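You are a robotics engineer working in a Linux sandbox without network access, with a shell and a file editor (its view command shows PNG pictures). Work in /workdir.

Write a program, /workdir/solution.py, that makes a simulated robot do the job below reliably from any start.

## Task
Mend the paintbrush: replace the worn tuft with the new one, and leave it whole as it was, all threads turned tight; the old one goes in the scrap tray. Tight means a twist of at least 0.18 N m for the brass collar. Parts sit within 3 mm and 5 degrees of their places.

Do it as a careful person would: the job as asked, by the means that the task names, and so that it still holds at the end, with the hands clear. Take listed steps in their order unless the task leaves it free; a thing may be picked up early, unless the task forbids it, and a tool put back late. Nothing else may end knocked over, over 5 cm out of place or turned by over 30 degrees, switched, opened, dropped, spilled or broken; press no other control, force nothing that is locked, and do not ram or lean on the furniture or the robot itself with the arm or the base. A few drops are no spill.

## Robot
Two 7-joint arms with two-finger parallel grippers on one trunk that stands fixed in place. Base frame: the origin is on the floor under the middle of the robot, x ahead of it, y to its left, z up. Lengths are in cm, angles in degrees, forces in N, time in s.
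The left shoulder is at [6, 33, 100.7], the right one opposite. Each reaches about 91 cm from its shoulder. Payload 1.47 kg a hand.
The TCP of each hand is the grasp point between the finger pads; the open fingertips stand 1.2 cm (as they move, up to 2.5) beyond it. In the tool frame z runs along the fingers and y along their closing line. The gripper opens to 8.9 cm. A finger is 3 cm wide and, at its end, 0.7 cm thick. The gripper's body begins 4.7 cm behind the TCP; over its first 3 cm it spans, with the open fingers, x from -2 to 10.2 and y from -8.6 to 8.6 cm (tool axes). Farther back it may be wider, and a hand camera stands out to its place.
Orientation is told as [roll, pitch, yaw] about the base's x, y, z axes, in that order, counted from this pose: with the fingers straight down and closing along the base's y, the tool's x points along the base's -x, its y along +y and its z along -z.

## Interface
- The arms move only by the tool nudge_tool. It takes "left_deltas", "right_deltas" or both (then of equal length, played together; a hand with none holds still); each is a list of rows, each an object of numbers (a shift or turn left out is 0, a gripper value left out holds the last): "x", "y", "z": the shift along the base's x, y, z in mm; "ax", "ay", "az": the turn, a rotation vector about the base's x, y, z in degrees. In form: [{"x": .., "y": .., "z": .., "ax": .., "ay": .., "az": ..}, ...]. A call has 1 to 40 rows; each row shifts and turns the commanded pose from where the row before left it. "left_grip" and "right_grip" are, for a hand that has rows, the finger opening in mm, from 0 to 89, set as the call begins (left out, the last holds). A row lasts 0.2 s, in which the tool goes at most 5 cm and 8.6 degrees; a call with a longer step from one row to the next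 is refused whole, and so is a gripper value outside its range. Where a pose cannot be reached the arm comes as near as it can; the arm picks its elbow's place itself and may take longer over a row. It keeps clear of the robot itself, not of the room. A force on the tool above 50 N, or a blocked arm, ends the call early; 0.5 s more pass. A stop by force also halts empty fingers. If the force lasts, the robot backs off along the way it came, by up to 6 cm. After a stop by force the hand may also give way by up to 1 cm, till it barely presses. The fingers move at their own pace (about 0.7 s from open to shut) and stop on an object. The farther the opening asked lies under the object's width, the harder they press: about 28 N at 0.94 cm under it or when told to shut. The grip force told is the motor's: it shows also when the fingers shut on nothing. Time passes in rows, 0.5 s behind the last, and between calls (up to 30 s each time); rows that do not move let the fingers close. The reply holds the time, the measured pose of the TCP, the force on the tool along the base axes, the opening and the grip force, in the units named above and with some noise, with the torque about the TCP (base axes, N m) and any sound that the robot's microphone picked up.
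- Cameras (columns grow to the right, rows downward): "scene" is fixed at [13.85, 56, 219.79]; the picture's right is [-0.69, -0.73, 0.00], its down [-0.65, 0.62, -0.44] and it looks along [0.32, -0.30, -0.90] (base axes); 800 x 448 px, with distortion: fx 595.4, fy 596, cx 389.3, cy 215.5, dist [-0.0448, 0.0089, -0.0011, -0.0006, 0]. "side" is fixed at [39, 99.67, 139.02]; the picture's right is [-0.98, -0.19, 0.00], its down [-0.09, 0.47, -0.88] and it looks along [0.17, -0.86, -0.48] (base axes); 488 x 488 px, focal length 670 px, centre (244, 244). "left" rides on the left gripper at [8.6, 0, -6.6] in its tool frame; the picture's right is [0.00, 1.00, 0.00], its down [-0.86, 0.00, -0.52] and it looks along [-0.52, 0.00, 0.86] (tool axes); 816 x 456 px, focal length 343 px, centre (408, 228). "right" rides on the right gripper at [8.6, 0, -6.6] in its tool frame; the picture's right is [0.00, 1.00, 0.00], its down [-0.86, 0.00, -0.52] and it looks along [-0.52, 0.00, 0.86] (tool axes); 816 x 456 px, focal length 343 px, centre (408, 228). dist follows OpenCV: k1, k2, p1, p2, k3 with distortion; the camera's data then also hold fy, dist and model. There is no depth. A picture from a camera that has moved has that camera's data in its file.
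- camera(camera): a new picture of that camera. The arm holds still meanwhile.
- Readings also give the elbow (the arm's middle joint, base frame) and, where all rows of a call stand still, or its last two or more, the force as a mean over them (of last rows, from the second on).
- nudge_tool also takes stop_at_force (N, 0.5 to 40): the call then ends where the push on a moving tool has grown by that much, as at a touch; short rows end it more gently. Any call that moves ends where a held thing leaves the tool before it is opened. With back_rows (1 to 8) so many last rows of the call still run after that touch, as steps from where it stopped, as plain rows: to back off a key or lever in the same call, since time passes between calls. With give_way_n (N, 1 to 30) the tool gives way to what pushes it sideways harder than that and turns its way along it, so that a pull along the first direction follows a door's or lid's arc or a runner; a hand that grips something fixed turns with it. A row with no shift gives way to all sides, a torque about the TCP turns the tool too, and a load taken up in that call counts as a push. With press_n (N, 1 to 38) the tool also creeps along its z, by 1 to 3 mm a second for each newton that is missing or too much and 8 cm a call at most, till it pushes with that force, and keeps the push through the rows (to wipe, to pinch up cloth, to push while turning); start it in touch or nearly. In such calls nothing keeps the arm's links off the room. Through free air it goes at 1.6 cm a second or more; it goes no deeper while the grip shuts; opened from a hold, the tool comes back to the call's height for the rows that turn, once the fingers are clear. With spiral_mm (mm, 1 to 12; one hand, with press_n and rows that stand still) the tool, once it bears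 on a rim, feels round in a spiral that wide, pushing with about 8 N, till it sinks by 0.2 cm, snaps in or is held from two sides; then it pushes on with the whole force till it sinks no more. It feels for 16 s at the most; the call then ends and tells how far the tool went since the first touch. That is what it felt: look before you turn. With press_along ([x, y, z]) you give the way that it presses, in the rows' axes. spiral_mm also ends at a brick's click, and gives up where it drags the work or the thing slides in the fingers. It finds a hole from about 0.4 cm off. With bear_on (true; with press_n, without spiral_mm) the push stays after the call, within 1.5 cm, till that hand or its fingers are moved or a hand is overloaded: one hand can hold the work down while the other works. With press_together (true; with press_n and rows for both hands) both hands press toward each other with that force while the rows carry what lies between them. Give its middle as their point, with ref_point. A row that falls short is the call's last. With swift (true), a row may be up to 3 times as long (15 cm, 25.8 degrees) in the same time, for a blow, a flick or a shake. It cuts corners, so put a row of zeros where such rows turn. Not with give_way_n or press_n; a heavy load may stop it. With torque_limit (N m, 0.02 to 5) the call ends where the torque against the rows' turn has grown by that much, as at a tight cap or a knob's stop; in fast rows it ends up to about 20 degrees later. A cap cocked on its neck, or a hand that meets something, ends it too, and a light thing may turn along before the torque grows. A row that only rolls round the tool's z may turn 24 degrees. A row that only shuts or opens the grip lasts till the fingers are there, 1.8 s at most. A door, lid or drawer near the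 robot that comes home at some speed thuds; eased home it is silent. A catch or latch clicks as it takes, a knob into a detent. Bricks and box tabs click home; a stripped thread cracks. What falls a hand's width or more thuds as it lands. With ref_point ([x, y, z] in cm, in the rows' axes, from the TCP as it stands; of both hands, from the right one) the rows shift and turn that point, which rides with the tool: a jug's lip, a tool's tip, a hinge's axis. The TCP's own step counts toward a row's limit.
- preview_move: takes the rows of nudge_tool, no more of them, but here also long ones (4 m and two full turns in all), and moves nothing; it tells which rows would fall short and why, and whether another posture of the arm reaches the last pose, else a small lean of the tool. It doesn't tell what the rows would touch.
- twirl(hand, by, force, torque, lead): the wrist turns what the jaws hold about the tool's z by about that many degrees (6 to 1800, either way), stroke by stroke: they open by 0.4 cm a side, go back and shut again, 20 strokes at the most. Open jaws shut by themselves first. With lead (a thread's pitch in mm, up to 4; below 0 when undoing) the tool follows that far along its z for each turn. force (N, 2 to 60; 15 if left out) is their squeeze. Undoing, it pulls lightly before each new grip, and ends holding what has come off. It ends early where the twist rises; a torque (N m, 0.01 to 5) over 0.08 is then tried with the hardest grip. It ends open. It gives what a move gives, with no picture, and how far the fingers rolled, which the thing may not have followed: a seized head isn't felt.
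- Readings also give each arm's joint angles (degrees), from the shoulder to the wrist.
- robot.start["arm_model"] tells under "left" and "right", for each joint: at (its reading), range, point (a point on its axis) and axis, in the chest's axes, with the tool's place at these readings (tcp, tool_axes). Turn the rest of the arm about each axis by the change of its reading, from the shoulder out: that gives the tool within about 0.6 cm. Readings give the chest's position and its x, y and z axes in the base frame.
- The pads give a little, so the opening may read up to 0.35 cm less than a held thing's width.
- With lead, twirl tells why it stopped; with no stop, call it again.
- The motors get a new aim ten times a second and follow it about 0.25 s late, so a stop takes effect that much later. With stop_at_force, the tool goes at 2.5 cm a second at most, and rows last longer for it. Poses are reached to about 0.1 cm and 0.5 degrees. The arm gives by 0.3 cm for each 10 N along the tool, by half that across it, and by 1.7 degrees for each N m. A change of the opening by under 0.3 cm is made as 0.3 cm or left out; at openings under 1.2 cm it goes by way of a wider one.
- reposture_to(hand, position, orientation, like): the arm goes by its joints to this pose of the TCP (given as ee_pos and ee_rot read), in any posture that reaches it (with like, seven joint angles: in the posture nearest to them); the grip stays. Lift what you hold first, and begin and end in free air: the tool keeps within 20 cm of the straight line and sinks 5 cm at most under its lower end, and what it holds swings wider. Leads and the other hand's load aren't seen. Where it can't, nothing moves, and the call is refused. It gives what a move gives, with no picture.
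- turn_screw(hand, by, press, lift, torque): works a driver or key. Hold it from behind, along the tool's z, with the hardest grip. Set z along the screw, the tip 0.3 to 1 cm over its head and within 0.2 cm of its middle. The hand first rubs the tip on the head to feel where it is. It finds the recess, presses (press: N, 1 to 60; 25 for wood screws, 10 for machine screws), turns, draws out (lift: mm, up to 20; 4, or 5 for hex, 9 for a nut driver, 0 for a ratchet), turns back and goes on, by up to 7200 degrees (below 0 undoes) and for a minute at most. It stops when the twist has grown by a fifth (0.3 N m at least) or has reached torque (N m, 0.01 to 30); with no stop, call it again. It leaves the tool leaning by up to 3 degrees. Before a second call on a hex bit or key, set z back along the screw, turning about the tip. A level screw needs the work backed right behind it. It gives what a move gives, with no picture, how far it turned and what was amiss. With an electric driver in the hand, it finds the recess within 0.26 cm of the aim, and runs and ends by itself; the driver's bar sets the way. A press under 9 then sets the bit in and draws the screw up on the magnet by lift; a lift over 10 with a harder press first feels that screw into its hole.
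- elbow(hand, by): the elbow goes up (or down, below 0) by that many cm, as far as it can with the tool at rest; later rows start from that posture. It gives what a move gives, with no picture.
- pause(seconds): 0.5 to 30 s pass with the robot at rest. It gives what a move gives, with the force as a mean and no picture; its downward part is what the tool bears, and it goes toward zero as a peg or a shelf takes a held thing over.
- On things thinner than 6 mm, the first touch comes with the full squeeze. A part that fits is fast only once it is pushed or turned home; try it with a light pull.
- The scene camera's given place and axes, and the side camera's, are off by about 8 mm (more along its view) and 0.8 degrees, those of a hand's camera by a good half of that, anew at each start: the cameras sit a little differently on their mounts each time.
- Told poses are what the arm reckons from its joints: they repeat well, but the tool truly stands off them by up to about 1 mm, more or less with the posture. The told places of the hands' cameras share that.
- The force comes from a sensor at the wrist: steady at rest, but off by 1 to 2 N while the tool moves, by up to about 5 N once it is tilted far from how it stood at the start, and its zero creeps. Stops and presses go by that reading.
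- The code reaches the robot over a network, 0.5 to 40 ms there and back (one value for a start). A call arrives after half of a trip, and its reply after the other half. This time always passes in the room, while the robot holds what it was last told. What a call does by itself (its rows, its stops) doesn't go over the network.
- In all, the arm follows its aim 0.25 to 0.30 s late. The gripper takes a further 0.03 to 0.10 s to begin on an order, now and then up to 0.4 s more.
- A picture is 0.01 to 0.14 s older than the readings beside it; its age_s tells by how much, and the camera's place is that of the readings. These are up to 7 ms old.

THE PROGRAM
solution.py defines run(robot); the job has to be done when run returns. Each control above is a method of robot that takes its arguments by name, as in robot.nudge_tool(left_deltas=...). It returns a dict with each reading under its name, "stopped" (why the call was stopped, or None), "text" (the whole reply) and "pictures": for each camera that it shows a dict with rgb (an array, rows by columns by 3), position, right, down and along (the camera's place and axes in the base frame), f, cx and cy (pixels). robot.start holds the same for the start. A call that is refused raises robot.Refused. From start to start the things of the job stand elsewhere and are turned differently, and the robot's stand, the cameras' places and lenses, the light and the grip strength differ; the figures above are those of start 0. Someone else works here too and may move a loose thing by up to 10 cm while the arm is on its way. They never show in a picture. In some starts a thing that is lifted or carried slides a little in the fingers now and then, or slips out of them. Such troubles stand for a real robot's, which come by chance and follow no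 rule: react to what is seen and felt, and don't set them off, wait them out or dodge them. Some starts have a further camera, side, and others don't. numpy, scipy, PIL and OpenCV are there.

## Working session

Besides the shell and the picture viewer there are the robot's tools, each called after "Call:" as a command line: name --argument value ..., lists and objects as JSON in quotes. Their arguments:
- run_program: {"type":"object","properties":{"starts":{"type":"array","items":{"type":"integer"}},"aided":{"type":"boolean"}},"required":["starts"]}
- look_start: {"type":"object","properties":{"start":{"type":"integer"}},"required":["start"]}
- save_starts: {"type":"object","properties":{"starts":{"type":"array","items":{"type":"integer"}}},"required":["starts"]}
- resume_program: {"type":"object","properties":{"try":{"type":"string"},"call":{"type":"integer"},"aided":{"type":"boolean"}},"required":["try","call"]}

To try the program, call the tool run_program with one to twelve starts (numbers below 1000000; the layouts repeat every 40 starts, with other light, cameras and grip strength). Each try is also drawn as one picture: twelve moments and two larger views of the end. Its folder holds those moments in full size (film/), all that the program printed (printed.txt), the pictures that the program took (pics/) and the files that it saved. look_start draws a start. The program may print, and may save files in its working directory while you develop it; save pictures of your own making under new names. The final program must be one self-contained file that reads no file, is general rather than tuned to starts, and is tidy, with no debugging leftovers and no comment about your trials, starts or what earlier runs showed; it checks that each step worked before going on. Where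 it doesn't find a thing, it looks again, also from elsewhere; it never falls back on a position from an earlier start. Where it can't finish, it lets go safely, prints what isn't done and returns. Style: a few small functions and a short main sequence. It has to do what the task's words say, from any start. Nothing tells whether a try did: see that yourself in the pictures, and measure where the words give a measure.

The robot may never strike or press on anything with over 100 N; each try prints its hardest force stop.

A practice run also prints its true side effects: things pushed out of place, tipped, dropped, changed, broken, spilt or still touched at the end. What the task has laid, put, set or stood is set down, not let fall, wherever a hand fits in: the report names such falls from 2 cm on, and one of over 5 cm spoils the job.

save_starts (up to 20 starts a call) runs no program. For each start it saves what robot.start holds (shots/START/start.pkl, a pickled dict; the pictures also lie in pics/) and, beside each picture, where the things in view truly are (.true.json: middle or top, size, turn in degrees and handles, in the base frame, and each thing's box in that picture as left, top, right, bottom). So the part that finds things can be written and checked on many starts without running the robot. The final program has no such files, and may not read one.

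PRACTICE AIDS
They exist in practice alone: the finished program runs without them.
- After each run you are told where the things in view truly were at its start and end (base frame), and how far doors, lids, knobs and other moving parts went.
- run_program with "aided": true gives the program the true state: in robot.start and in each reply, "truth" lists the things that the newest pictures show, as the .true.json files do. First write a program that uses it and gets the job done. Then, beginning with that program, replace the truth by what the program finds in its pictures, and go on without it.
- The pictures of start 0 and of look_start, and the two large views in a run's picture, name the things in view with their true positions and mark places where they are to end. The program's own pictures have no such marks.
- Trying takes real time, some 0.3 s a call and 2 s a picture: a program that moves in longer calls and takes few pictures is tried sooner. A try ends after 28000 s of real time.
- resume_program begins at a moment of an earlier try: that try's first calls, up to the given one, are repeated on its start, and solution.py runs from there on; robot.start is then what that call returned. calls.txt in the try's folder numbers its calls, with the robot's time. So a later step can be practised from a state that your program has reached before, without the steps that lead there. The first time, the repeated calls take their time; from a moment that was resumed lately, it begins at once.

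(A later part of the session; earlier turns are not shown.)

```bash
cd /workdir && sed -n 330,680p solution.py
```

```text
def hand_points(gap):
    """Points on the fingers, the gripper's body, the camera and the wrist, in the tool frame."""
    finger = (0, tip_reach(gap)), (0.8, tip_reach(gap)), (0, 0), (1.5, 0), (3.2, -1.5), (4.2, -3), (4.2, -4.7)
    fingers = [(x, side * (gap / 2 + y), z) for side in (1, -1) for x in (-1.3, 1.3) for y, z in finger]
    body = grid([-3.8, 0, 3.8], np.linspace(-5.5, 5.5, 5), [-7, -12, -20])
    camera = grid([5.5, 8, 10.4], [-2.4, 0, 2.4], [-4.7, -9])
    wrist = grid(*[np.linspace(-9, 9, 5)] * 2, [-27, -34])
    return np.concatenate([fingers, body, camera, wrist])


def travel(place, tilt=0.0):
    """The TCP's position over a place at which the hand and its load pass over the brush."""
    below = -attitude(0, tilt).apply(hand_points(2.0))[:, 2].min()
    return np.array([place[0], place[1], TABLE + 19.2 + below])


class Hand:
    def __init__(self, robot, side):
        self.robot, self.side = robot, side
        self.sign = 1 if side == "left" else -1
        self.shoulder = np.array([6.0, 33.0 * self.sign, 100.7])
        self.reply = robot.start
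        self.yaw, self.tilt = 0.0, 0.0
        self.mount, self.bias, self.grey = np.zeros(6), np.zeros(3), None
        self.calibrated = self.aside = False

    def read(self, key):
        return np.array(self.reply[f"{self.side}_{key}"], float)

    @property
    def pos(self):
        return self.read("ee_pos") - self.bias

    @property
    def rot(self):
        return Rotation.from_euler("xyz", self.read("ee_rot"), degrees=True) * attitude(0)

    def yaws(self, place):
        """The yaws that the wrist can take over this place, from one of its stops to the other."""
        x, y = place[:2] - self.shoulder[:2]
        return np.degrees(np.arctan2(y, x)) + self.sign * np.arange(30, 331, 10)

    def angles(self):
        """Measured yaw, counted within the wrist's range, and tilt."""
        _, closing, along = self.rot.as_matrix().T
        yaw = np.degrees(np.arctan2(-closing[0], closing[1]))
        middle = self.yaws(self.pos).mean()
        tilt = np.degrees(np.arctan2(-along @ level(yaw), -along[2]))
        return np.array([(yaw - middle + 180) % 360 + middle - 180, tilt])

    def reaches(self, pos, yaw=0.0, tilt=0.0):
        along = attitude(yaw, tilt).apply(UP)
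        flange = pos - 24.7 * along - self.shoulder
        axial = flange @ along
        return np.hypot(axial, np.linalg.norm(flange - axial * along) - 7.6) < 63.3 - 0.04 * abs(tilt)

    def within_reach(self, place, tilt=0.0):
        """The travel position nearest to the place that the hand reaches at every yaw."""
        pos = travel(place, tilt)
        while not all(self.reaches(pos, yaw, tilt) for yaw in range(0, 360, 30)):
            pos[:2] += 0.5 * unit(self.shoulder[:2] - pos[:2])
        return pos

    def play(self, rows, gap=None, **options):
        """Run rows of shift (cm) and turn; returns why they were stopped, if they were."""
        if gap is not None:
            options[f"{self.side}_grip"] = float(10 * gap)
        rows = [dict(zip(("x", "y", "z", "ax", "ay", "az"), map(float, row)))
                for row in np.multiply(rows, [10, 10, 10, 1, 1, 1])]
        self.aside = False
        for first in range(0, len(rows), 40):
            self.reply = self.robot.nudge_tool(**{f"{self.side}_deltas": rows[first:first + 40]}, **options)
            if self.reply["stopped"]:
                break
        return self.reply["stopped"]

    def move(self, pos, yaw=None, tilt=None, pace=2.5, **options):
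        """Go straight to a pose, pace cm a row; returns why the move was stopped, if it was."""
        self.yaw = self.yaw if yaw is None else yaw
        self.tilt = self.tilt if tilt is None else tilt
        start, end, shift = self.angles(), np.array([self.yaw, self.tilt]), pos - self.pos
        askew = (self.rot * attitude(*start).inv()).as_rotvec(degrees=True)
        turn = np.linalg.norm(end - start) + np.linalg.norm(askew)
        count = int(max(np.linalg.norm(shift) / pace, turn / 7.5)) + 1
        way = [Rotation.from_rotvec(left * askew, degrees=True) * attitude(*end + left * (start - end))
               for left in np.linspace(1, 0, count + 1)]
        rows = [[*shift / count, *(after * before.inv()).as_rotvec(degrees=True)]
                for before, after in zip(way, way[1:])]
        return self.play(rows, **options)

    def go(self, pos, yaw=None, tilt=None, within=0.06, **options):
        """Move through free air and correct until the hand is there."""
        for _ in range(3):
            stopped = self.move(pos, yaw, tilt, **options)
            if stopped:
                raise Setback(f"the {self.side} hand was {stopped}")
            error = np.linalg.norm(self.pos - pos)
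            if error < within:
                return
        if error > 0.5:
            raise Setback(f"the {self.side} hand doesn't reach {np.round(pos, 1)}")

    def fly(self, place, yaw, tilt=0.0, **options):
        """Travel to over a place, turning nearer to the shoulder if the way is out of reach."""
        pos = travel(place, tilt)
        way = np.linspace([*self.pos, self.yaw, self.tilt], [*pos, yaw, tilt], 20)[1:]
        if not all(self.reaches(step[:3], *step[3:]) for step in way):
            turning = self.within_reach(place, max(tilt, self.tilt, key=abs))
            self.move(turning)
            self.move(turning, yaw, tilt)
        self.go(pos, yaw, tilt, **options)

    def rise(self):
        """Go straight up to the travel height."""
        pos = travel(self.pos, self.tilt)
        if self.pos[2] < pos[2] - 0.5:
            self.move(pos, pace=1.5)

    def descend(self, pos, gap=None):
        """Go over a position and then straight down to it, watching for a touch."""
        self.go(np.array([*pos[:2], self.pos[2]]), gap=gap)
        self.go(pos, stop_at_force=6)

    def spin(self, angle, rise=0.0, pace=15, **options):
        """Roll the upright hand; returns why it was stopped, if it was."""
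        count = int(abs(angle) / pace) + 1
        stopped = self.play([[0, 0, rise / count, 0, 0, angle / count]] * count, **options)
        self.yaw = self.angles()[0]
        return stopped

    def wait(self, rows=3, gap=None):
        self.play([[0] * 6] * rows, gap)

    def holds(self, part):
        return abs(self.read("finger_gap") - part.width) < 0.35 and self.read("gripper_force") > 8

    def grip(self, part):
        self.wait(1, part.width - 1.0)
        if not self.holds(part):
            raise Setback(f"the {part.name} is not between the fingers")

    def regrip(self, part, pos, yaw):
        self.wait(1, part.width + 1.6)
        self.spin(yaw - self.yaw, pace=20)
        self.go(pos, yaw)
        self.grip(part)

    def lift(self, part):
        self.rise()
        if not self.holds(part):
            raise Setback(f"the {part.name} slipped out")

    def lower(self, part, pos, hop=0.0):
        """Go over a position and down until the part touches; returns how far over it that was."""
        if hop:
            self.move(self.pos + hop * UP)
        self.go(np.array([*pos[:2], self.pos[2]]), within=0.04)
        self.move(np.array([*self.pos[:2], pos[2] - 0.5]), pace=0.45, stop_at_force=3)
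        if not self.holds(part):
            raise Setback(f"the {part.name} slipped out")
        return self.pos[2] - pos[2]

    def leave(self, part):
        self.wait(1, part.width + 1.6)
        self.rise()

    def let_go(self):
        """If something is still gripped, set it down on what lies below and open."""
        if self.read("gripper_force") > 8:
            self.move(np.array([*self.pos[:2], TABLE + 2.0]), pace=0.45, stop_at_force=3)
            self.wait(4, min(self.read("finger_gap") + 1.6, 8.9))

    def look(self):
        view = View(self.robot.camera(camera=self.side)["pictures"][self.side], self.grey)
        self.grey = view.grey
        return view.aim(self.mount, self.bias)

    def peer(self, place, turn=0):
        """Look at a place from above, with open fingers and the wrist so many steps from its stop."""
        pos = self.within_reach(place)
        self.fly(pos, self.yaws(pos)[turn], within=0.5, gap=8.9)
        return self.look()

    def unfold(self):
        """Take a posture from which the whole workplace is reached without a flip of the arm."""
        self.yaw, self.tilt, self.aside = 20.0 * self.sign, 0.0, False
        self.reply = self.robot.reposture_to(
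            hand=self.side, position=[50.0, 24.0 * self.sign, 104.0], orientation=[0.0, 0.0, self.yaw],
            like=[35, 15, -10, 95, 5, 70, -140])

    def rest(self):
        if not self.aside:
            self.rise()
            self.move(np.array([50.0, 50.0 * self.sign, 103.0]), 60.0 * self.sign, 0.0, pace=4.0)
            self.aside = True


# ---------------------------------------------------------------- the workplace

class Bench:
    """The two hands, and what has been seen of the workplace."""

    def __init__(self, robot):
        self.hands = Hand(robot, "left"), Hand(robot, "right")
        self.main = self.active = self.block = self.tray = self.leaflet = None
        self.views = []  # pictures of the untouched workplace
        self.feet = {}  # where each part was last seen
        self.taken = []  # parking spots that turned out to be taken
        self.undone = False  # whether the collar is past the end of its thread
        self.turn = 0  # the wrist's preferred step from its stop; each new try comes from another side

    def use(self, hand):
        """Make room for this hand, and calibrate its camera the first time."""
        for other in self.hands:
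            if other is not hand:
                other.rest()
        self.active = hand
        hand.rise()
        if not hand.calibrated:
            self.calibrate(hand)
        return hand

    def calibrate(self, hand):
        views = []
        for turn, back in (0, 4), (7, 8), (14, 3), (21, 6), (3, 9), (10, 4), (17, 8), (25, 4):
            views.append(hand.peer(self.block - back * level(hand.yaws(self.block)[turn]), turn))
            found = len(views) >= 4 and calibrate(views, self.block)
            if found:
                break
        else:
            raise Failure("the screws of the block are not seen")
        hand.mount, block = found
        if hand is self.main:
            self.block = block
        hand.bias, hand.calibrated = block - self.block, True
        self.views += [view.aim(hand.mount, hand.bias) for view in views]

    def look_round(self, place, turns, back=0):
        """Pictures of a place from several sides, with the hand so far short of it."""
        hand = self.main
        if distance(hand.within_reach(place), place) > 8:
            hand = min(self.hands, key=lambda each: distance(each.shoulder, place))
        for turn in turns:
            yield self.use(hand).peer(place - back * level(hand.yaws(place)[turn]), turn)

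    def sweep(self, near):
        """Fresh pictures of the workplace from ever other places, those round `near` first."""
        places = self.block + grid([-9, 3], [-18, 0, 18], [0])
        for place in [near, *sorted(places, key=lambda place: distance(place, near))]:
            yield from self.look_round(place, (0, 12))

    def seat(self, part):
        return self.block + (part.seat + THREAD * (part is COLLAR and self.undone)) * UP

    def on_brush(self, foot):
        return distance(foot, self.block) < 1.5 and foot[2] > TABLE + 8

    def in_tray(self, places):
        middle, sides = self.tray
        return (np.abs((places - middle) @ sides.T) < TRAY[:2]).all(-1)

    def floor(self):
        """A fine grid of the places before the leaflet, each on the table, the tray or the block."""
        places = self.block + grid(np.arange(-22, 20, 0.4), np.arange(-36, 32, 0.4), [0])
        on_block = (np.abs(places - self.block)[:, :2] < BLOCK[:2]).all(-1)
        places[:, 2] += np.maximum(on_block * BLOCK[2], self.in_tray(places) * TRAY_FLOOR)
        foot, back = self.leaflet
        return places[(foot - places) @ back > 1]

    def clearance(self, points, part, brush=True):
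        """Distance of each point from the nearest thing other than this part."""
        middle, sides = self.tray
        rim = [spot for spot in grid(*[np.linspace(-1, 1, 7)] * 2) if max(abs(spot)) == 1]
        posts = [(middle + (spot * TRAY[:2]) @ sides, 0.5, TRAY[2]) for spot in rim]
        posts += [(self.block + spot, 2.3, BLOCK[2]) for spot in grid([-1.9, 1.9], [-2.9, 0, 2.9], [0])]
        posts += [(self.block, 2.3, 18.0)] * brush
        posts += [(foot, other.bodies[0][0], foot[2] - TABLE + other.height)
                  for other, foot in self.feet.items() if other is not part and not self.on_brush(foot)]
        places, radii, heights = map(np.array, zip(*posts))
        beside = distance(points[..., None, :], places) - radii
        above = points[..., None, 2] - TABLE - heights
        foot, back = self.leaflet
        before_leaflet = (foot - points) @ (0.88 * back - 0.47 * UP)
        return np.minimum(np.maximum(beside, above).min(-1), before_leaflet)


def survey(bench):
    """Find the block, the leaflet, the tray and the new tuft."""
    for hand in sorted(bench.hands, key=lambda each: -each.sign * each.pos[1]):
        hand.unfold()
    bench.block = search_block(bench.hands)
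    bench.main = min(bench.hands, key=lambda hand: distance(hand.shoulder, bench.block))
    bench.use(bench.main)
    bench.leaflet = find_leaflet(bench.views, bench.block)
    bench.tray = find_tray(bench.views, bench.block) or search_tray(bench, bench.block)
    bench.feet = {part: bench.seat(part) for part in (WORN, RING, COLLAR, BRIDLE)}
    bench.feet[NEW] = search_standing(bench, NEW)


def search_block(hands):
    block = find_block([hand.look() for hand in hands])
    for x, (hand, other) in product((44.0, 54.0), (hands, hands[::-1])):
        if block is None:
            other.rest()
            block = find_block([hand.peer(np.array([x, 6.0 * hand.sign, TABLE]))])
    if block is None:
        raise Failure("the brush is not found")
    return block


def search_tray(bench, near):
    for view in bench.sweep(near):
        tray = find_tray([view], bench.block)
        if tray:
            return tray
    raise Failure("the scrap tray is not found")


def search_standing(bench, part):
    """Foot of a part that stands about untouched, from the first view to show it clearly."""
    for view in chain(bench.views, bench.sweep(bench.block)):
        foot = find_part(view, part, bench.floor())
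        if foot is not None:
            return foot
    raise Failure(f"the {part.name} is not found")


def search_fallen(bench, part, near):
    """Foot and axis of a part that may lie any way up. Where two views agree on it, look all round."""
    places = bench.floor()
    scores, likely = [np.zeros(len(places))], 1 - 0.01 * distance(places, near)
    for view in bench.sweep(near):
        scores.append(lying_score(view, part, places))
        agreed = np.sort(scores, axis=0)[-2] * likely
        if agreed.max() > 0.25:
            place = places[agreed.argmax()]
            foot, axis = fit_pose(list(bench.look_round(place, (27, 18, 9, 0), back=4)), part, place)
            if foot is not None:
                gaps = places + resting(part, axis) * UP - foot
                return foot + gaps[np.linalg.norm(gaps, axis=-1).argmin()] * UP, axis
            likely[distance(places, place) < 2] = 0
    raise Failure(f"the {part.name} is not found")


def seated(bench, part):
    """Whether the part is seen upright at its place on the brush."""
    for turn in 0, 8, 16, 24:
        view = bench.use(bench.main).peer(bench.block, turn)
        foot = seen_at(view, part, bench.seat(part), 0.6, sure=1.0)
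```

```bash
cd /workdir && sed -n 680,1002p solution.py
```

```text
        foot = seen_at(view, part, bench.seat(part), 0.6, sure=1.0)
        if foot is not None and distance(foot, bench.block) < 0.6:
            return True
    return False


def parking(bench, part):
    """A bare spot of the table with room round it, near the brush and in reach."""
    spots = bench.block + grid(np.arange(-16, 5), np.arange(-20, 21), [0])
    spots = spots[[bench.main.reaches(travel(spot)) for spot in spots] & ~bench.in_tray(spots)]
    around = spots[:, None] + disc(1, 2.5, 4)
    bare = np.max([view.sample(view.mask(GREY), around) for view in bench.views], axis=0) > 0.5
    merit = np.minimum(bench.clearance(spots, part), 6.5) - 0.05 * distance(spots, bench.block)
    merit += 20 * bare.mean(-1) + [all(hand.reaches(travel(spot)) for hand in bench.hands) for spot in spots]
    for taken in bench.taken:
        merit -= 10 * (distance(spots, taken) < 8)
    return spots[merit.argmax()]


# ---------------------------------------------------------------- handling

def tcp_for(part, foot, yaw=0.0, tilt=0.0, axis=UP):
    """Where the TCP is when it grips the part, with the fingers just clear of what that rests on."""
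    turn = attitude(yaw, tilt)
    tcp = foot + (part.tips + 1.0) * axis - (tip_reach(part.width) - 1.0) * turn.apply(UP)
    lowest = tcp[2] + turn.apply(hand_points(part.width))[:, 2].min()
    return tcp + max(foot[2] - resting(part, axis) + 0.15 - lowest, 0.0) * UP


def grips(bench, hand, part, foot, tilt, axis=UP):
    """Merit and yaw of the grips across the part's axis that are in reach and have room."""
    for turn, yaw in enumerate(hand.yaws(foot)):
        tcp = tcp_for(part, foot, yaw, tilt, axis)
        if (abs(axis @ level(yaw + 90)) < 0.1 and hand.reaches(tcp, yaw, tilt)
                and hand.reaches(travel(tcp, tilt), yaw, tilt)):
            points = tcp + attitude(yaw, tilt).apply(hand_points(part.width + 2.0))
            room = bench.clearance(points, part, brush=not bench.on_brush(foot)).min()
            if room > 0.1:
                yield min(room, 2.0) - 0.02 * abs(turn - bench.turn), yaw


def choose_grasp(bench, part, goal):
    """The hand, yaw and tilt that best take the upright part to the goal, or None."""
    options = []
    for hand, tilt in product(bench.hands, (0, -12, 12, -24, 24)):
        here, there = (max(grips(bench, hand, part, foot, tilt), default=None)
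                       for foot in (bench.feet[part], goal))
        if here and there:
            merit = min(here[0], there[0]) - 0.04 * abs(tilt) - 0.5 * (hand is not bench.main)
            options.append((merit, (hand, here[1], tilt)))
    return max(options, key=itemgetter(0))[1] if options else None


def choose_turn(bench, part, foot, axis):
    """The hand, yaw and tilt that best take a fallen part, and the tilt that then rights it most."""
    options = []
    for hand, tilt in product(bench.hands, TILTS):
        for merit, yaw in grips(bench, hand, part, foot, tilt, axis):
            lean = np.degrees(np.arctan2(axis @ level(yaw), axis[2]))
            after = np.clip(tilt - lean, TILTS[0], TILTS[-1])
            merit -= 0.08 * abs(tilt - lean - after) + 0.01 * abs(tilt) + 0.5 * (hand is not bench.main)
            options.append((merit, (hand, yaw, tilt, after)))
    if not options:
        raise Failure(f"the fallen {part.name} cannot be gripped")
    return max(options, key=itemgetter(0))[1]


def pick(bench, part, hand, yaw, tilt):
    """Look at the part from above and again from close by, then grip and lift it."""
    foot = bench.feet[part]
    bench.use(hand).fly(tcp_for(part, foot, yaw, tilt), yaw, tilt, within=0.5, gap=part.width + 2.0)
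    for height in [0.0] if bench.on_brush(foot) else [part.height - part.tips + 1.2, 0.0]:
        foot = seen_at(hand.look(), part, foot, 1.2)
        if foot is None:
            raise Setback(f"the {part.name} is not where it was")
        bench.feet[part] = foot
        hand.descend(tcp_for(part, foot, yaw, tilt) + height * UP)
    hand.grip(part)
    hand.lift(part)
    return hand


def take(bench, part, goal):
    """Lift the part with a grip that also suits the goal, by way of a parking spot if need be."""
    grasp = choose_grasp(bench, part, goal)
    relay = grasp is None and choose_grasp(bench, part, parking(bench, part))
    if relay:
        park(bench, pick(bench, part, *relay), part)
        grasp = choose_grasp(bench, part, goal)
    if grasp is None:
        raise Setback(f"the {part.name} is out of reach")
    return pick(bench, part, *grasp)


def carry(bench, hand, part, foot, tilt):
    """Bring the held part over this foot; returns the TCP's position for setting it down."""
    _, yaw = max(grips(bench, hand, part, foot, tilt), default=(None, None))
    if yaw is None:
        raise Setback(f"there is no room to set the {part.name} down")
    tcp = tcp_for(part, foot, yaw, tilt)
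    hand.fly(tcp, yaw, tilt)
    return tcp


def put_down(bench, hand, part, foot, tcp):
    """Set the carried part down, let go and check that it stands; returns the view of it."""
    if hand.lower(part, tcp) > 1.5:
        bench.taken.append(foot)
        raise Setback(f"something is in the way of the {part.name}")
    bench.feet[part] = foot
    hand.leave(part)
    view = hand.look()
    if seen_at(view, part, foot, 1.2) is None:
        raise Setback(f"the {part.name} doesn't stand where it was put")
    return view


def park(bench, hand, part):
    """Set the held part down on a spot of the table that is seen to be bare."""
    for _ in range(TRIES):
        foot = parking(bench, part)
        tcp = carry(bench, hand, part, foot, hand.tilt)
        if hand.look().share(GREY, foot + disc(1, 2.5)) > 0.85:
            return put_down(bench, hand, part, foot, tcp)
        bench.taken.append(foot)
    raise Setback(f"there is no bare spot for the {part.name}")


def put_on(bench, hand, part, support):
    """Lower the held part on to the brush, centred on its support. If it lands on a rim, see how
    far off it is and feel round there for the way in."""
    foot = bench.seat(part)
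    tcp = carry(bench, hand, part, foot, hand.tilt)
    axis = seen_at(hand.look(), support, bench.seat(support), 0.6)
    if axis is None:
        raise Setback(f"the {support.name} is not in its place")
    tcp += 0.6 * (axis - bench.seat(support))
    if hand.lower(part, tcp) > part.snag:
        landed = seen_at(hand.look(), part, axis + support.height * UP, 0.6)
        if landed is not None:
            tcp[:2] -= 0.6 * (landed - axis)[:2]
        if all(hand.lower(part, tcp + offset, hop=0.4) > part.snag for offset in FEELING):
            raise Setback(f"the {part.name} doesn't go on")
    bench.feet[part] = foot
    hand.leave(part)


def turn_up(bench, part, foot, axis):
    """Lift a fallen part, turn it toward upright and set it down on a bare spot."""
    hand, yaw, tilt, after = choose_turn(bench, part, foot, axis)
    tcp = tcp_for(part, foot, yaw, tilt, axis)
    bench.use(hand).fly(tcp, yaw, tilt, gap=part.width + 2.0)
    hand.descend(tcp)
    hand.grip(part)
    hand.lift(part)
    bench.feet[part] = parking(bench, part)
    hand.lower(part, carry(bench, hand, part, bench.feet[part], after))
    hand.leave(part)
    hand.rest()
    hand.unfold()


def recover(bench, part):
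    """After a setback: park the part if it is still held, else find it anew and get it upright."""
    hand = bench.active
    if hand.holds(part):
        hand.rise()
        return park(bench, hand, part)
    hand.wait(5, 7.0)
    hand.rise()
    near = hand.pos
    if (bench.on_brush(bench.feet[part]) or distance(near, bench.block) < 5) and seated(bench, part):
        bench.feet[part] = bench.seat(part)
        return
    for _ in range(TRIES):
        bench.feet[part], axis = search_fallen(bench, part, near)
        if axis[2] == 1:
            return
        turn_up(bench, part, bench.feet[part], axis)
        near = bench.feet[part]
    raise Failure(f"the {part.name} cannot be stood up")


def persist(bench, step, part, *arguments):
    """Do a step with a part; after a setback, find the part again and try anew."""
    for attempt in range(TRIES):
        bench.turn = 8 * (attempt % 3)
        try:
            if attempt:
                recover(bench, part)
            return step(bench, part, *arguments)
        except Setback as setback:
            print(f"Trying again: {setback}.")
    raise Failure(f"the {part.name} could not be handled")


# ---------------------------------------------------------------- the steps of the job

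def remove(bench, part):
    """Take a loose part off the brush and park it."""
    if bench.on_brush(bench.feet[part]):
        park(bench, take(bench, part, parking(bench, part)), part)


def scrap(bench, part):
    """Stand the part in the middle of the tray, and check that the tray's floor is round it."""
    if not bench.on_brush(bench.feet[part]):
        bench.tray = search_tray(bench, bench.tray[0])
    foot = bench.tray[0] + TRAY_FLOOR * UP
    hand = take(bench, part, foot)
    tcp = carry(bench, hand, part, foot, hand.tilt)
    if hand.look().share(BLUE, foot + disc(2.5, 3.5)) < 0.55:
        raise Setback("the scrap tray is not where it was")
    if put_down(bench, hand, part, foot, tcp).share(BLUE, foot + disc(2.5, 3.5)) < 0.4:
        raise Setback(f"the {part.name} is not in the tray")


def install(bench, part, support):
    """Put a part on the brush and check that it sits."""
    if not bench.on_brush(bench.feet[part]):
        put_on(bench, take(bench, part, bench.seat(part)), part, support)
    if not seated(bench, part):
        raise Setback(f"the {part.name} doesn't sit right")


def reach_round(bench, collar):
    """Bring the open hand round the collar. Returns the TCP's position when the collar is tight,
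    and the yaws at the ends of a stroke."""
    if not seated(bench, collar):
        raise Setback(f"the {collar.name} is not on the brush")
    bench.main.descend(tcp_for(collar, bench.seat(collar)), gap=collar.width + 2.5)
    ends = bench.main.yaws(bench.block)[[1, 19]]
    if not bench.undone:
        refine_axis(bench, collar, ends)
    return tcp_for(collar, bench.block + collar.seat * UP), *sorted(ends)


def refine_axis(bench, collar, yaws):
    """Correct the brush's axis from two opposite views of the collar on its thread."""
    hand, feet = bench.main, []
    for yaw in yaws:
        hand.spin(yaw - hand.yaw, pace=20)
        feet.append(seen_at(hand.look(), collar, bench.seat(collar), 0.6))
    if all(foot is not None for foot in feet):
        bench.block[:2] = np.mean(feet, axis=0)[:2]


def unscrew(bench, collar):
    """Undo the collar by half turns, check that it lifts off alone, and park it."""
    if not bench.on_brush(bench.feet[collar]):
        return
    hand = bench.main
    tcp, inward, outward = reach_round(bench, collar)
    if bench.undone:  # a collar that rests on the thread's start frees only after a turn inward
        hand.regrip(collar, tcp + THREAD * UP, outward)
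        hand.spin(inward - outward, -PITCH / 2, torque_limit=0.12)
    for stroke in range(8):
        hand.regrip(collar, tcp + min(stroke * PITCH / 2, THREAD) * UP, inward)
        hand.spin(outward - inward, PITCH / 2)
    bench.undone = True
    if not comes_off(bench, hand):
        hand.leave(collar)
        raise Setback(f"the {collar.name} doesn't come off")
    hand.lift(collar)
    park(bench, hand, collar)


def comes_off(bench, hand):
    """Raise the gripped collar a little; unless the ring shows where it was, lower it again."""
    start = hand.pos
    if not hand.move(start + 2.5 * UP, pace=0.45, stop_at_force=7):
        near_side = bench.seat(RING) - 1.75 * level(hand.yaw + np.arange(-45, 46, 5))
        if hand.look().share(IVORY, near_side + grid([0], [0], np.arange(0, 1.3, 0.2))[:, None]).max() > 0.4:
            return True
    hand.move(start, pace=0.45, stop_at_force=10)
    return False


def tighten(bench, collar):
    """Set the collar on, screw it down by half turns, and end in small steps at a firm twist."""
    install(bench, collar, RING)
    hand, snug = bench.main, False
    tcp, inward, outward = reach_round(bench, collar)
    for stroke in range(20):
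        hand.regrip(collar, tcp + max(THREAD - stroke * PITCH / 2, 0.0) * UP, outward)
        if snug and twist_home(hand):
            bench.undone = False
            return hand.leave(collar)
        snug = hand.spin(inward - hand.yaw, -PITCH / 2, pace=15 if stroke < 4 else 5, torque_limit=0.12)
    raise Failure(f"the {collar.name} doesn't get tight")


def twist_home(hand):
    """Turn on in small steps; tells whether the twist has come to the one wanted."""
    for _ in range(25):
        hand.spin(-2.0)
        hand.wait()
        if hand.read("ft_torque")[2] > TWIST:
            return True
    return False


def run(robot):
    bench = Bench(robot)
    steps = [("take off the twine bridle", remove, BRIDLE),
             ("unscrew the brass collar", unscrew, COLLAR),
             ("take off the clamp ring", remove, RING),
             ("put the worn tuft in the scrap tray", scrap, WORN),
             ("set in the new tuft", install, NEW, CUP),
             ("put back the clamp ring", install, RING, NEW),
             ("screw the brass collar tight", tighten, COLLAR),
             ("put back the twine bridle", install, BRIDLE, COLLAR)]
    try:
        survey(bench)
        while steps:
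            persist(bench, *steps[0][1:])
            steps.pop(0)
        print("The brush is mended.")
    except (Failure, Setback, robot.Refused) as failure:
        print(f"Stopped: {failure}. Not done: {'; '.join(step[0] for step in steps)}.")
    for hand in bench.hands:
        hand.let_go()
        hand.rest()
```

Call:
run_program --starts '[2010,2011,2012,2013,2014,2015,2016,2017,2018,2019]' --aided false

```text
start 2010: the program ran to its end; ended at 454 s after 306 calls; force stops 0; side effects: none; picture: runs/040_start2010/film.png
truly, at the start (base frame, cm): new tuft middle [47.3, 0.5, 77.7], turned 0.0 degrees; twine bridle middle [60.0, -9.0, 87.9], turned -90.0 degrees; brass collar middle [60.0, -9.0, 85.8], turned -90.0 degrees; worn tuft middle [60.0, -9.0, 88.2], turned -90.0 degrees; scrap tray top [58.3, 7.2, 74.4], turned -105.0 degrees; paintbrush handle middle [60.0, -9.0, 79.9], turned -90.0 degrees; scrap tray middle [58.3, 7.2, 75.3], turned -105.0 degrees; locking peg middle [64.1, -46.9, 76.5], turned -90.0 degrees; brush stock middle [51.1, -53.0, 75.1], turned -90.0 degrees; short cane middle [68.7, -42.8, 77.8], turned -90.0 degrees
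truly, at the end (base frame, cm): new tuft middle [60.0, -9.0, 88.2], turned -17.0 degrees; twine bridle middle [59.9, -9.0, 87.9], turned -96.0 degrees; brass collar middle [60.0, -9.0, 85.8], turned -97.0 degrees; worn tuft middle [58.0, 7.7, 78.1], turned -75.0 degrees; scrap tray top [58.3, 7.2, 74.4], turned -105.0 degrees; madder red t-shirt middle [48.2, 40.4, 76.6], its own corners (two of the hem, then the upper outer ends) [[50.0, 39.7, 74.1], [46.6, 45.5, 74.1], [44.4, 49.1, 74.5], [54.8, 33.1, 74.1]], the middle of its top edge [48.2, 51.9, 74.1], 24% lying open; brush stock middle [51.1, -53.0, 75.1], turned -90.0 degrees; locking peg middle [64.1, -46.9, 76.5], turned -90.0 degrees; locking peg middle [64.1, -55.1, 76.5], turned -90.0 degrees; short cane middle [68.7, -51.0, 77.8], turned -90.0 degrees; short cane middle [68.7, -46.9, 77.8], turned -90.0 degrees; short cane middle [68.7, -55.1, 77.8], turned -90.0 degrees; short cane middle [68.7, -42.8, 77.8], turned -90.0 degrees; short cane middle [68.7, -59.2, 77.8], turned -90.0 degrees; rake brush leaflet middle [84.4, -70.0, 87.3], turned -90.0 degrees
The brush is mended.

start 2011: the program ran to its end; ended at 468 s after 310 calls; force stops 0; side effects: none; picture: runs/040_start2011/film.png
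truly, at the start (base frame, cm): new tuft middle [64.0, -10.8, 77.7], turned -156.0 degrees; twine bridle middle [65.0, 1.0, 87.9], turned -90.0 degrees; brass collar middle [65.0, 1.0, 85.8], turned -90.0 degrees; worn tuft middle [65.0, 1.0, 88.2], turned -90.0 degrees; scrap tray top [64.1, 19.0, 74.4], turned -107.0 degrees; paintbrush handle middle [65.0, 1.0, 79.9], turned -90.0 degrees; scrap tray middle [64.1, 19.0, 75.3], turned -107.0 degrees
truly, at the end (base frame, cm): new tuft middle [65.0, 1.1, 88.2], turned 130.0 degrees; twine bridle middle [65.1, 1.0, 87.9], turned -90.0 degrees; brass collar middle [65.0, 1.0, 85.8], turned 62.0 degrees; worn tuft middle [64.2, 20.0, 78.1], turned -74.0 degrees; scrap tray top [64.1, 19.0, 74.4], turned -107.0 degrees; madder red t-shirt middle [53.2, 50.4, 76.6], its own corners (two of the hem, then the upper outer ends) [[55.0, 49.7, 74.1], [51.6, 55.5, 74.1], [49.4, 59.1, 74.5], [59.8, 43.1, 74.1]], the middle of its top edge [53.1, 61.9, 74.1], 24% lying open; brush stock middle [56.1, -43.0, 75.1], turned -90.0 degrees; locking peg middle [69.1, -45.1, 76.5], turned -90.0 degrees; locking peg middle [69.1, -36.9, 76.5], turned -90.0 degrees; short cane middle [73.7, -49.2, 77.8], turned -90.0 degrees; short cane middle [73.7, -45.1, 77.8], turned -90.0 degrees; short cane middle [73.7, -41.0, 77.8], turned -90.0 degrees; short cane middle [73.7, -36.9, 77.8], turned -90.0 degrees; short cane middle [73.7, -32.8, 77.8], turned -90.0 degrees; brush yoke middle [57.0, -78.0, 74.5], turned -87.0 degrees; scrap tray middle [64.1, 19.0, 75.3], turned -107.0 degrees
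The brush is mended.

start 2012: the program ran to its end; ended at 515 s after 335 calls; force stops 0; side effects: none; picture: runs/040_start2012/film.png
truly, at the start (base frame, cm): new tuft middle [56.6, 6.1, 77.7], turned -111.0 degrees; twine bridle middle [65.0, 1.0, 87.9], turned -90.0 degrees; brass collar middle [65.0, 1.0, 85.8], turned -90.0 degrees; worn tuft middle [65.0, 1.0, 88.2], turned -90.0 degrees; scrap tray top [59.7, 18.9, 74.4], turned -60.0 degrees; scrap tray middle [59.7, 18.9, 75.3], turned -60.0 degrees; paintbrush handle middle [65.0, 1.0, 79.9], turned -90.0 degrees; madder red t-shirt middle [53.2, 50.4, 76.6], its own corners (two of the hem, then the upper outer ends) [[55.0, 49.7, 74.1], [51.6, 55.5, 74.1], [49.4, 59.1, 74.5], [59.8, 43.1, 74.1]], the middle of its top edge [53.1, 61.9, 74.1], 24% lying open
truly, at the end (base frame, cm): new tuft middle [65.0, 1.0, 88.2], turned -114.0 degrees; twine bridle middle [65.1, 1.1, 87.9], turned -60.0 degrees; brass collar middle [65.0, 1.0, 85.8], turned 60.0 degrees; worn tuft middle [59.6, 19.6, 78.1], turned -75.0 degrees; scrap tray top [59.7, 18.9, 74.4], turned -60.0 degrees; madder red t-shirt middle [53.2, 50.4, 76.6], its own corners (two of the hem, then the upper outer ends) [[55.0, 49.7, 74.1], [51.6, 55.5, 74.1], [49.4, 59.1, 74.5], [59.8, 43.1, 74.1]], the middle of its top edge [53.1, 61.9, 74.1], 24% lying open; brush stock middle [56.1, -43.0, 75.1], turned -90.0 degrees; locking peg middle [69.1, -45.1, 76.5], turned -90.0 degrees; locking peg middle [69.1, -36.9, 76.5], turned -90.0 degrees; short cane middle [73.7, -49.2, 77.8], turned -90.0 degrees; short cane middle [73.7, -45.1, 77.8], turned -90.0 degrees; short cane middle [73.7, -41.0, 77.8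], turned -90.0 degrees; short cane middle [73.7, -36.9, 77.8], turned -90.0 degrees; short cane middle [73.7, -32.8, 77.8], turned -90.0 degrees; brush yoke middle [57.0, -78.0, 74.5], turned -87.0 degrees; scrap tray middle [59.7, 18.9, 75.3], turned -60.0 degrees
Trying again: the clamp ring is not where it was.
The brush is mended.

start 2013: the program ran to its end; ended at 469 s after 319 calls; force stops 0; side effects: none; picture: runs/040_start2013/film.png
truly, at the start (base frame, cm): new tuft middle [53.4, -25.8, 77.7], turned -175.0 degrees; twine bridle middle [60.0, -4.0, 87.9], turned -90.0 degrees; brass collar middle [60.0, -4.0, 85.8], turned -90.0 degrees; worn tuft middle [60.0, -4.0, 88.2], turned -90.0 degrees; scrap tray top [60.7, 14.7, 74.4], turned -73.0 degrees; paintbrush handle middle [60.0, -4.0, 79.9], turned -90.0 degrees; scrap tray middle [60.7, 14.7, 75.3], turned -73.0 degrees; locking peg middle [64.1, -41.9, 76.5], turned -90.0 degrees; short cane middle [68.7, -37.8, 77.8], turned -90.0 degrees
truly, at the end (base frame, cm): new tuft middle [60.0, -4.0, 88.2], turned -158.0 degrees; twine bridle middle [60.0, -4.0, 87.9], turned -90.0 degrees; brass collar middle [60.0, -4.0, 85.8], turned -91.0 degrees; worn tuft middle [60.8, 15.4, 78.1], turned -74.0 degrees; scrap tray top [60.7, 14.7, 74.4], turned -73.0 degrees; madder red t-shirt middle [48.2, 45.4, 76.6], its own corners (two of the hem, then the upper outer ends) [[50.0, 44.7, 74.1], [46.6, 50.5, 74.1], [44.4, 54.1, 74.5], [54.8, 38.1, 74.1]], the middle of its top edge [48.2, 56.9, 74.1], 24% lying open; brush stock middle [51.1, -48.0, 75.1], turned -90.0 degrees; locking peg middle [64.1, -50.1, 76.5], turned -90.0 degrees; locking peg middle [64.1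, -41.9, 76.5], turned -90.0 degrees; short cane middle [68.7, -50.1, 77.8], turned -90.0 degrees; short cane middle [68.7, -46.0, 77.8], turned -90.0 degrees; short cane middle [68.7, -54.2, 77.8], turned -90.0 degrees; short cane middle [68.7, -41.9, 77.8], turned -90.0 degrees; short cane middle [68.7, -37.8, 77.8], turned -90.0 degrees; rake brush leaflet middle [84.4, -65.0, 87.3], turned -90.0 degrees; brush yoke middle [52.0, -83.0, 74.5], turned -87.0 degrees
The brush is mended.

start 2014: the program ran to its end; ended at 457 s after 308 calls; force stops 0; side effects: none; picture: runs/040_start2014/film.png
truly, at the start (base frame, cm): new tuft middle [58.5, -14.4, 77.7], turned 121.0 degrees; twine bridle middle [65.0, 1.0, 87.9], turned -90.0 degrees; brass collar middle [65.0, 1.0, 85.8], turned -90.0 degrees; worn tuft middle [65.0, 1.0, 88.2], turned -90.0 degrees; scrap tray top [54.8, 15.8, 74.4], turned -123.0 degrees; scrap tray middle [54.8, 15.8, 75.3], turned -123.0 degrees; paintbrush handle middle [65.0, 1.0, 79.9], turned -90.0 degrees
truly, at the end (base frame, cm): new tuft middle [65.0, 1.0, 88.2], turned 132.0 degrees; twine bridle middle [65.1, 1.0, 87.9], turned -90.0 degrees; brass collar middle [65.0, 1.0, 85.8], turned 79.0 degrees; worn tuft middle [54.6, 16.5, 78.1], turned 30.0 degrees; scrap tray top [54.8, 15.8, 74.4], turned -123.0 degrees; madder red t-shirt middle [53.2, 50.4, 76.6], its own corners (two of the hem, then the upper outer ends) [[55.0, 49.7, 74.1], [51.6, 55.5, 74.1], [49.4, 59.1, 74.5], [59.8, 43.1, 74.1]], the middle of its top edge [53.1, 61.9, 74.1], 24% lying open; brush stock middle [56.1, -43.0, 75.1], turned -90.0 degrees; locking peg middle [69.1, -45.1, 76.5], turned -90.0 degrees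; locking peg middle [69.1, -36.9, 76.5], turned -90.0 degrees; short cane middle [73.7, -49.2, 77.8], turned -90.0 degrees; short cane middle [73.7, -45.1, 77.8], turned -90.0 degrees; short cane middle [73.7, -41.0, 77.8], turned -90.0 degrees; short cane middle [73.7, -36.9, 77.8], turned -90.0 degrees; short cane middle [73.7, -32.8, 77.8], turned -90.0 degrees; brush yoke middle [57.0, -78.0, 74.5], turned -87.0 degrees; scrap tray middle [54.8, 15.8, 75.3], turned -123.0 degrees
The brush is mended.

start 2015: the program ran to its end; ended at 440 s after 292 calls; force stops 0; side effects: none; picture: runs/040_start2015/film.png
truly, at the start (base frame, cm): new tuft middle [74.4, -2.3, 77.7], turned 0.0 degrees; twine bridle middle [65.0, -9.0, 87.9], turned -90.0 degrees; brass collar middle [65.0, -9.0, 85.8], turned -90.0 degrees; worn tuft middle [65.0, -9.0, 88.2], turned -90.0 degrees; scrap tray top [58.8, 6.7, 74.4], turned -94.0 degrees; scrap tray middle [58.8, 6.7, 75.3], turned -94.0 degrees; paintbrush handle middle [65.0, -9.0, 79.9], turned -90.0 degrees; madder red t-shirt middle [53.2, 40.4, 76.6], its own corners (two of the hem, then the upper outer ends) [[55.0, 39.6, 74.1], [51.6, 45.5, 74.1], [49.4, 49.1, 74.5], [59.8, 33.1, 74.1]], the middle of its top edge [53.2, 51.9, 74.1], 24% lying open
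truly, at the end (base frame, cm): new tuft middle [65.0, -9.0, 88.2], turned 4.0 degrees; twine bridle middle [65.1, -9.0, 87.9], turned -89.0 degrees; brass collar middle [65.0, -9.0, 85.8], turned -98.0 degrees; worn tuft middle [58.6, 7.4, 78.1], turned -75.0 degrees; scrap tray top [58.8, 6.7, 74.4], turned -94.0 degrees; madder red t-shirt middle [53.2, 40.4, 76.6], its own corners (two of the hem, then the upper outer ends) [[55.0, 39.6, 74.1], [51.6, 45.5, 74.1], [49.4, 49.1, 74.5], [59.8, 33.1, 74.1]], the middle of its top edge [53.2, 51.9, 74.1], 24% lying open; brush stock middle [56.1, -53.0, 75.1], turned -90.0 degrees; locking peg middle [69.1, -46.9, 76.5], turned -90.0 degrees; locking peg middle [69.1, -55.1, 76.5], turned -90.0 degrees; short cane middle [73.7, -51.0, 77.8], turned -90.0 degrees; short cane middle [73.7, -46.9, 77.8], turned -90.0 degrees; short cane middle [73.7, -55.1, 77.8], turned -90.0 degrees; short cane middle [73.7, -42.8, 77.8], turned -90.0 degrees; short cane middle [73.7, -59.2, 77.8], turned -90.0 degrees
The brush is mended.

start 2016: the program ran to its end; ended at 535 s after 348 calls; force stops 0; side effects: none; picture: runs/040_start2016/film.png
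truly, at the start (base frame, cm): new tuft middle [69.6, -7.0, 77.7], turned 154.0 degrees; twine bridle middle [60.0, -9.0, 87.9], turned -90.0 degrees; brass collar middle [60.0, -9.0, 85.8], turned -90.0 degrees; worn tuft middle [60.0, -9.0, 88.2], turned -90.0 degrees; scrap tray top [57.8, 11.0, 74.4], turned -94.0 degrees; paintbrush handle middle [60.0, -9.0, 79.9], turned -90.0 degrees; scrap tray middle [57.8, 11.0, 75.3], turned -94.0 degrees
truly, at the end (base frame, cm): new tuft middle [60.0, -9.0, 88.2], turned -123.0 degrees; twine bridle middle [59.9, -9.1, 87.9], turned -88.0 degrees; brass collar middle [60.0, -9.0, 85.8], turned -91.0 degrees; worn tuft middle [57.6, 11.1, 78.1], turned -74.0 degrees; scrap tray top [57.8, 11.0, 74.4], turned -94.0 degrees; brush stock middle [51.1, -53.0, 75.1], turned -90.0 degrees; madder red t-shirt middle [48.2, 40.4, 76.6], its own corners (two of the hem, then the upper outer ends) [[50.0, 39.7, 74.1], [46.6, 45.5, 74.1], [44.4, 49.1, 74.5], [54.8, 33.1, 74.1]], the middle of its top edge [48.2, 51.9, 74.1], 24% lying open; locking peg middle [64.1, -46.9, 76.5], turned -90.0 degrees; locking peg middle [64.1, -55.1, 76.5], turned -90.0 degrees; short cane middle [68.7, -51.0, 77.8], turned -90.0 degrees; short cane middle [68.7, -46.9, 77.8], turned -90.0 degrees; short cane middle [68.7, -55.1, 77.8], turned -90.0 degrees; short cane middle [68.7, -42.8, 77.8], turned -90.0 degrees; short cane middle [68.7, -59.2, 77.8], turned -90.0 degrees; rake brush leaflet middle [84.4, -70.0, 87.3], turned -90.0 degrees
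Trying again: the brass collar is not where it was.
The brush is mended.

start 2017: the program ran to its end; ended at 549 s after 354 calls; force stops 0; side effects: none; picture: runs/040_start2017/film.png
truly, at the start (base frame, cm): new tuft middle [57.6, -16.2, 77.7], turned 17.0 degrees; twine bridle middle [60.0, 6.0, 87.9], turned -90.0 degrees; brass collar middle [60.0, 6.0, 85.8], turned -90.0 degrees; worn tuft middle [60.0, 6.0, 88.2], turned -90.0 degrees; scrap tray top [56.4, 19.9, 74.4], turned -83.0 degrees; paintbrush handle middle [60.0, 6.0, 79.9], turned -90.0 degrees; scrap tray middle [56.4, 19.9, 75.3], turned -83.0 degrees
truly, at the end (base frame, cm): new tuft middle [60.0, 6.0, 88.2], turned 30.0 degrees; twine bridle middle [60.0, 6.0, 87.9], turned -90.0 degrees; brass collar middle [60.0, 6.0, 85.8], turned -173.0 degrees; worn tuft middle [56.1, 20.6, 78.1], turned -77.0 degrees; scrap tray top [56.4, 19.9, 74.4], turned -83.0 degrees; madder red t-shirt middle [48.2, 55.4, 76.6], its own corners (two of the hem, then the upper outer ends) [[50.0, 54.6, 74.1], [46.6, 60.5, 74.1], [44.4, 64.1, 74.5], [54.8, 48.1, 74.1]], the middle of its top edge [48.2, 66.9, 74.1], 24% lying open; brush stock middle [51.1, -38.0, 75.1], turned -90.0 degrees; locking peg middle [64.1, -40.1, 76.5], turned -90.0 degrees; short cane middle [68.7, -44.2, 77.8], turned -90.0 degrees; short cane middle [68.7, -40.1, 77.8], turned -90.0 degrees; locking peg middle [64.1, -31.9, 76.5], turned -90.0 degrees; short cane middle [68.7, -36.0, 77.8], turned -90.0 degrees; short cane middle [68.7, -31.9, 77.8], turned -90.0 degrees; brush yoke middle [52.0, -73.0, 74.5], turned -87.0 degrees; short cane middle [68.7, -27.8, 77.8], turned -90.0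 degrees; rake brush leaflet middle [84.4, -55.0, 87.3], turned -90.0 degrees
Trying again: the brass collar slipped out.
The brush is mended.

start 2018: the program ran to its end; ended at 461 s after 295 calls; force stops 0; side effects: none; picture: runs/040_start2018/film.png
truly, at the start (base frame, cm): new tuft middle [57.1, -17.6, 77.7], turned -7.0 degrees; twine bridle middle [60.0, 1.0, 87.9], turned -90.0 degrees; brass collar middle [60.0, 1.0, 85.8], turned -90.0 degrees; worn tuft middle [60.0, 1.0, 88.2], turned -90.0 degrees; scrap tray top [52.4, 14.6, 74.4], turned -86.0 degrees; scrap tray middle [52.4, 14.6, 75.3], turned -86.0 degrees; paintbrush handle middle [60.0, 1.0, 79.9], turned -90.0 degrees
truly, at the end (base frame, cm): new tuft middle [60.0, 1.0, 88.2], turned 6.0 degrees; twine bridle middle [60.0, 1.0, 87.9], turned -90.0 degrees; brass collar middle [60.0, 1.0, 85.8], turned 99.0 degrees; worn tuft middle [52.0, 15.2, 78.1], turned -80.0 degrees; scrap tray top [52.4, 14.6, 74.4], turned -86.0 degrees; madder red t-shirt middle [48.2, 50.4, 76.6], its own corners (two of the hem, then the upper outer ends) [[50.0, 49.7, 74.1], [46.6, 55.5, 74.1], [44.4, 59.1, 74.5], [54.8, 43.1, 74.1]], the middle of its top edge [48.1, 61.9, 74.1], 24% lying open; brush stock middle [51.1, -43.0, 75.1], turned -90.0 degrees; locking peg middle [64.1, -45.1, 76.5], turned -90.0 degrees; short cane middle [68.7, -49.2, 77.8], turned -90.0 degrees; short cane middle [68.7, -45.1, 77.8], turned -90.0 degrees; locking peg middle [64.1, -36.9, 76.5], turned -90.0 degrees; short cane middle [68.7, -41.0, 77.8], turned -90.0 degrees; short cane middle [68.7, -36.9, 77.8], turned -90.0 degrees; short cane middle [68.7, -32.8, 77.8], turned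 -90.0 degrees; brush yoke middle [52.0, -78.0, 74.5], turned -87.0 degrees; rake brush leaflet middle [84.4, -60.0, 87.3], turned -90.0 degrees
The brush is mended.

start 2019: the program ran to its end; ended at 463 s after 322 calls; force stops 0; side effects: none; picture: runs/040_start2019/film.png
truly, at the start (base frame, cm): new tuft middle [47.8, -12.3, 77.7], turned -159.0 degrees; twine bridle middle [60.0, -9.0, 87.9], turned -90.0 degrees; brass collar middle [60.0, -9.0, 85.8], turned -90.0 degrees; worn tuft middle [60.0, -9.0, 88.2], turned -90.0 degrees; scrap tray top [64.7, 5.1, 74.4], turned -94.0 degrees; paintbrush handle middle [60.0, -9.0, 79.9], turned -90.0 degrees; locking peg middle [64.1, -46.9, 76.5], turned -90.0 degrees; brush stock middle [51.1, -53.0, 75.1], turned -90.0 degrees; short cane middle [68.7, -42.8, 77.8], turned -90.0 degrees
truly, at the end (base frame, cm): new tuft middle [60.0, -8.9, 88.2], turned -167.0 degrees; twine bridle middle [60.1, -9.0, 87.9], turned -140.0 degrees; brass collar middle [60.0, -9.0, 85.8], turned -96.0 degrees; worn tuft middle [64.9, 5.5, 78.1], turned -80.0 degrees; scrap tray top [64.7, 5.1, 74.4], turned -94.0 degrees; madder red t-shirt middle [48.2, 40.4, 76.6], its own corners (two of the hem, then the upper outer ends) [[50.0, 39.7, 74.1], [46.6, 45.5, 74.1], [44.4, 49.1, 74.5], [54.8, 33.1, 74.1]], the middle of its top edge [48.2, 51.9, 74.1], 24% lying open; brush stock middle [51.1, -53.0, 75.1], turned -90.0 degrees; locking peg middle [64.1, -46.9, 76.5], turned -90.0 degrees; locking peg middle [64.1, -55.1, 76.5], turned -90.0 degrees; short cane middle [68.7, -51.0, 77.8], turned -90.0 degrees; short cane middle [68.7, -46.9, 77.8], turned -90.0 degrees; short cane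 middle [68.7, -55.1, 77.8], turned -90.0 degrees; short cane middle [68.7, -42.8, 77.8], turned -90.0 degrees; short cane middle [68.7, -59.2, 77.8], turned -90.0 degrees; rake brush leaflet middle [84.4, -70.0, 87.3], turned -90.0 degrees
The brush is mended.
```

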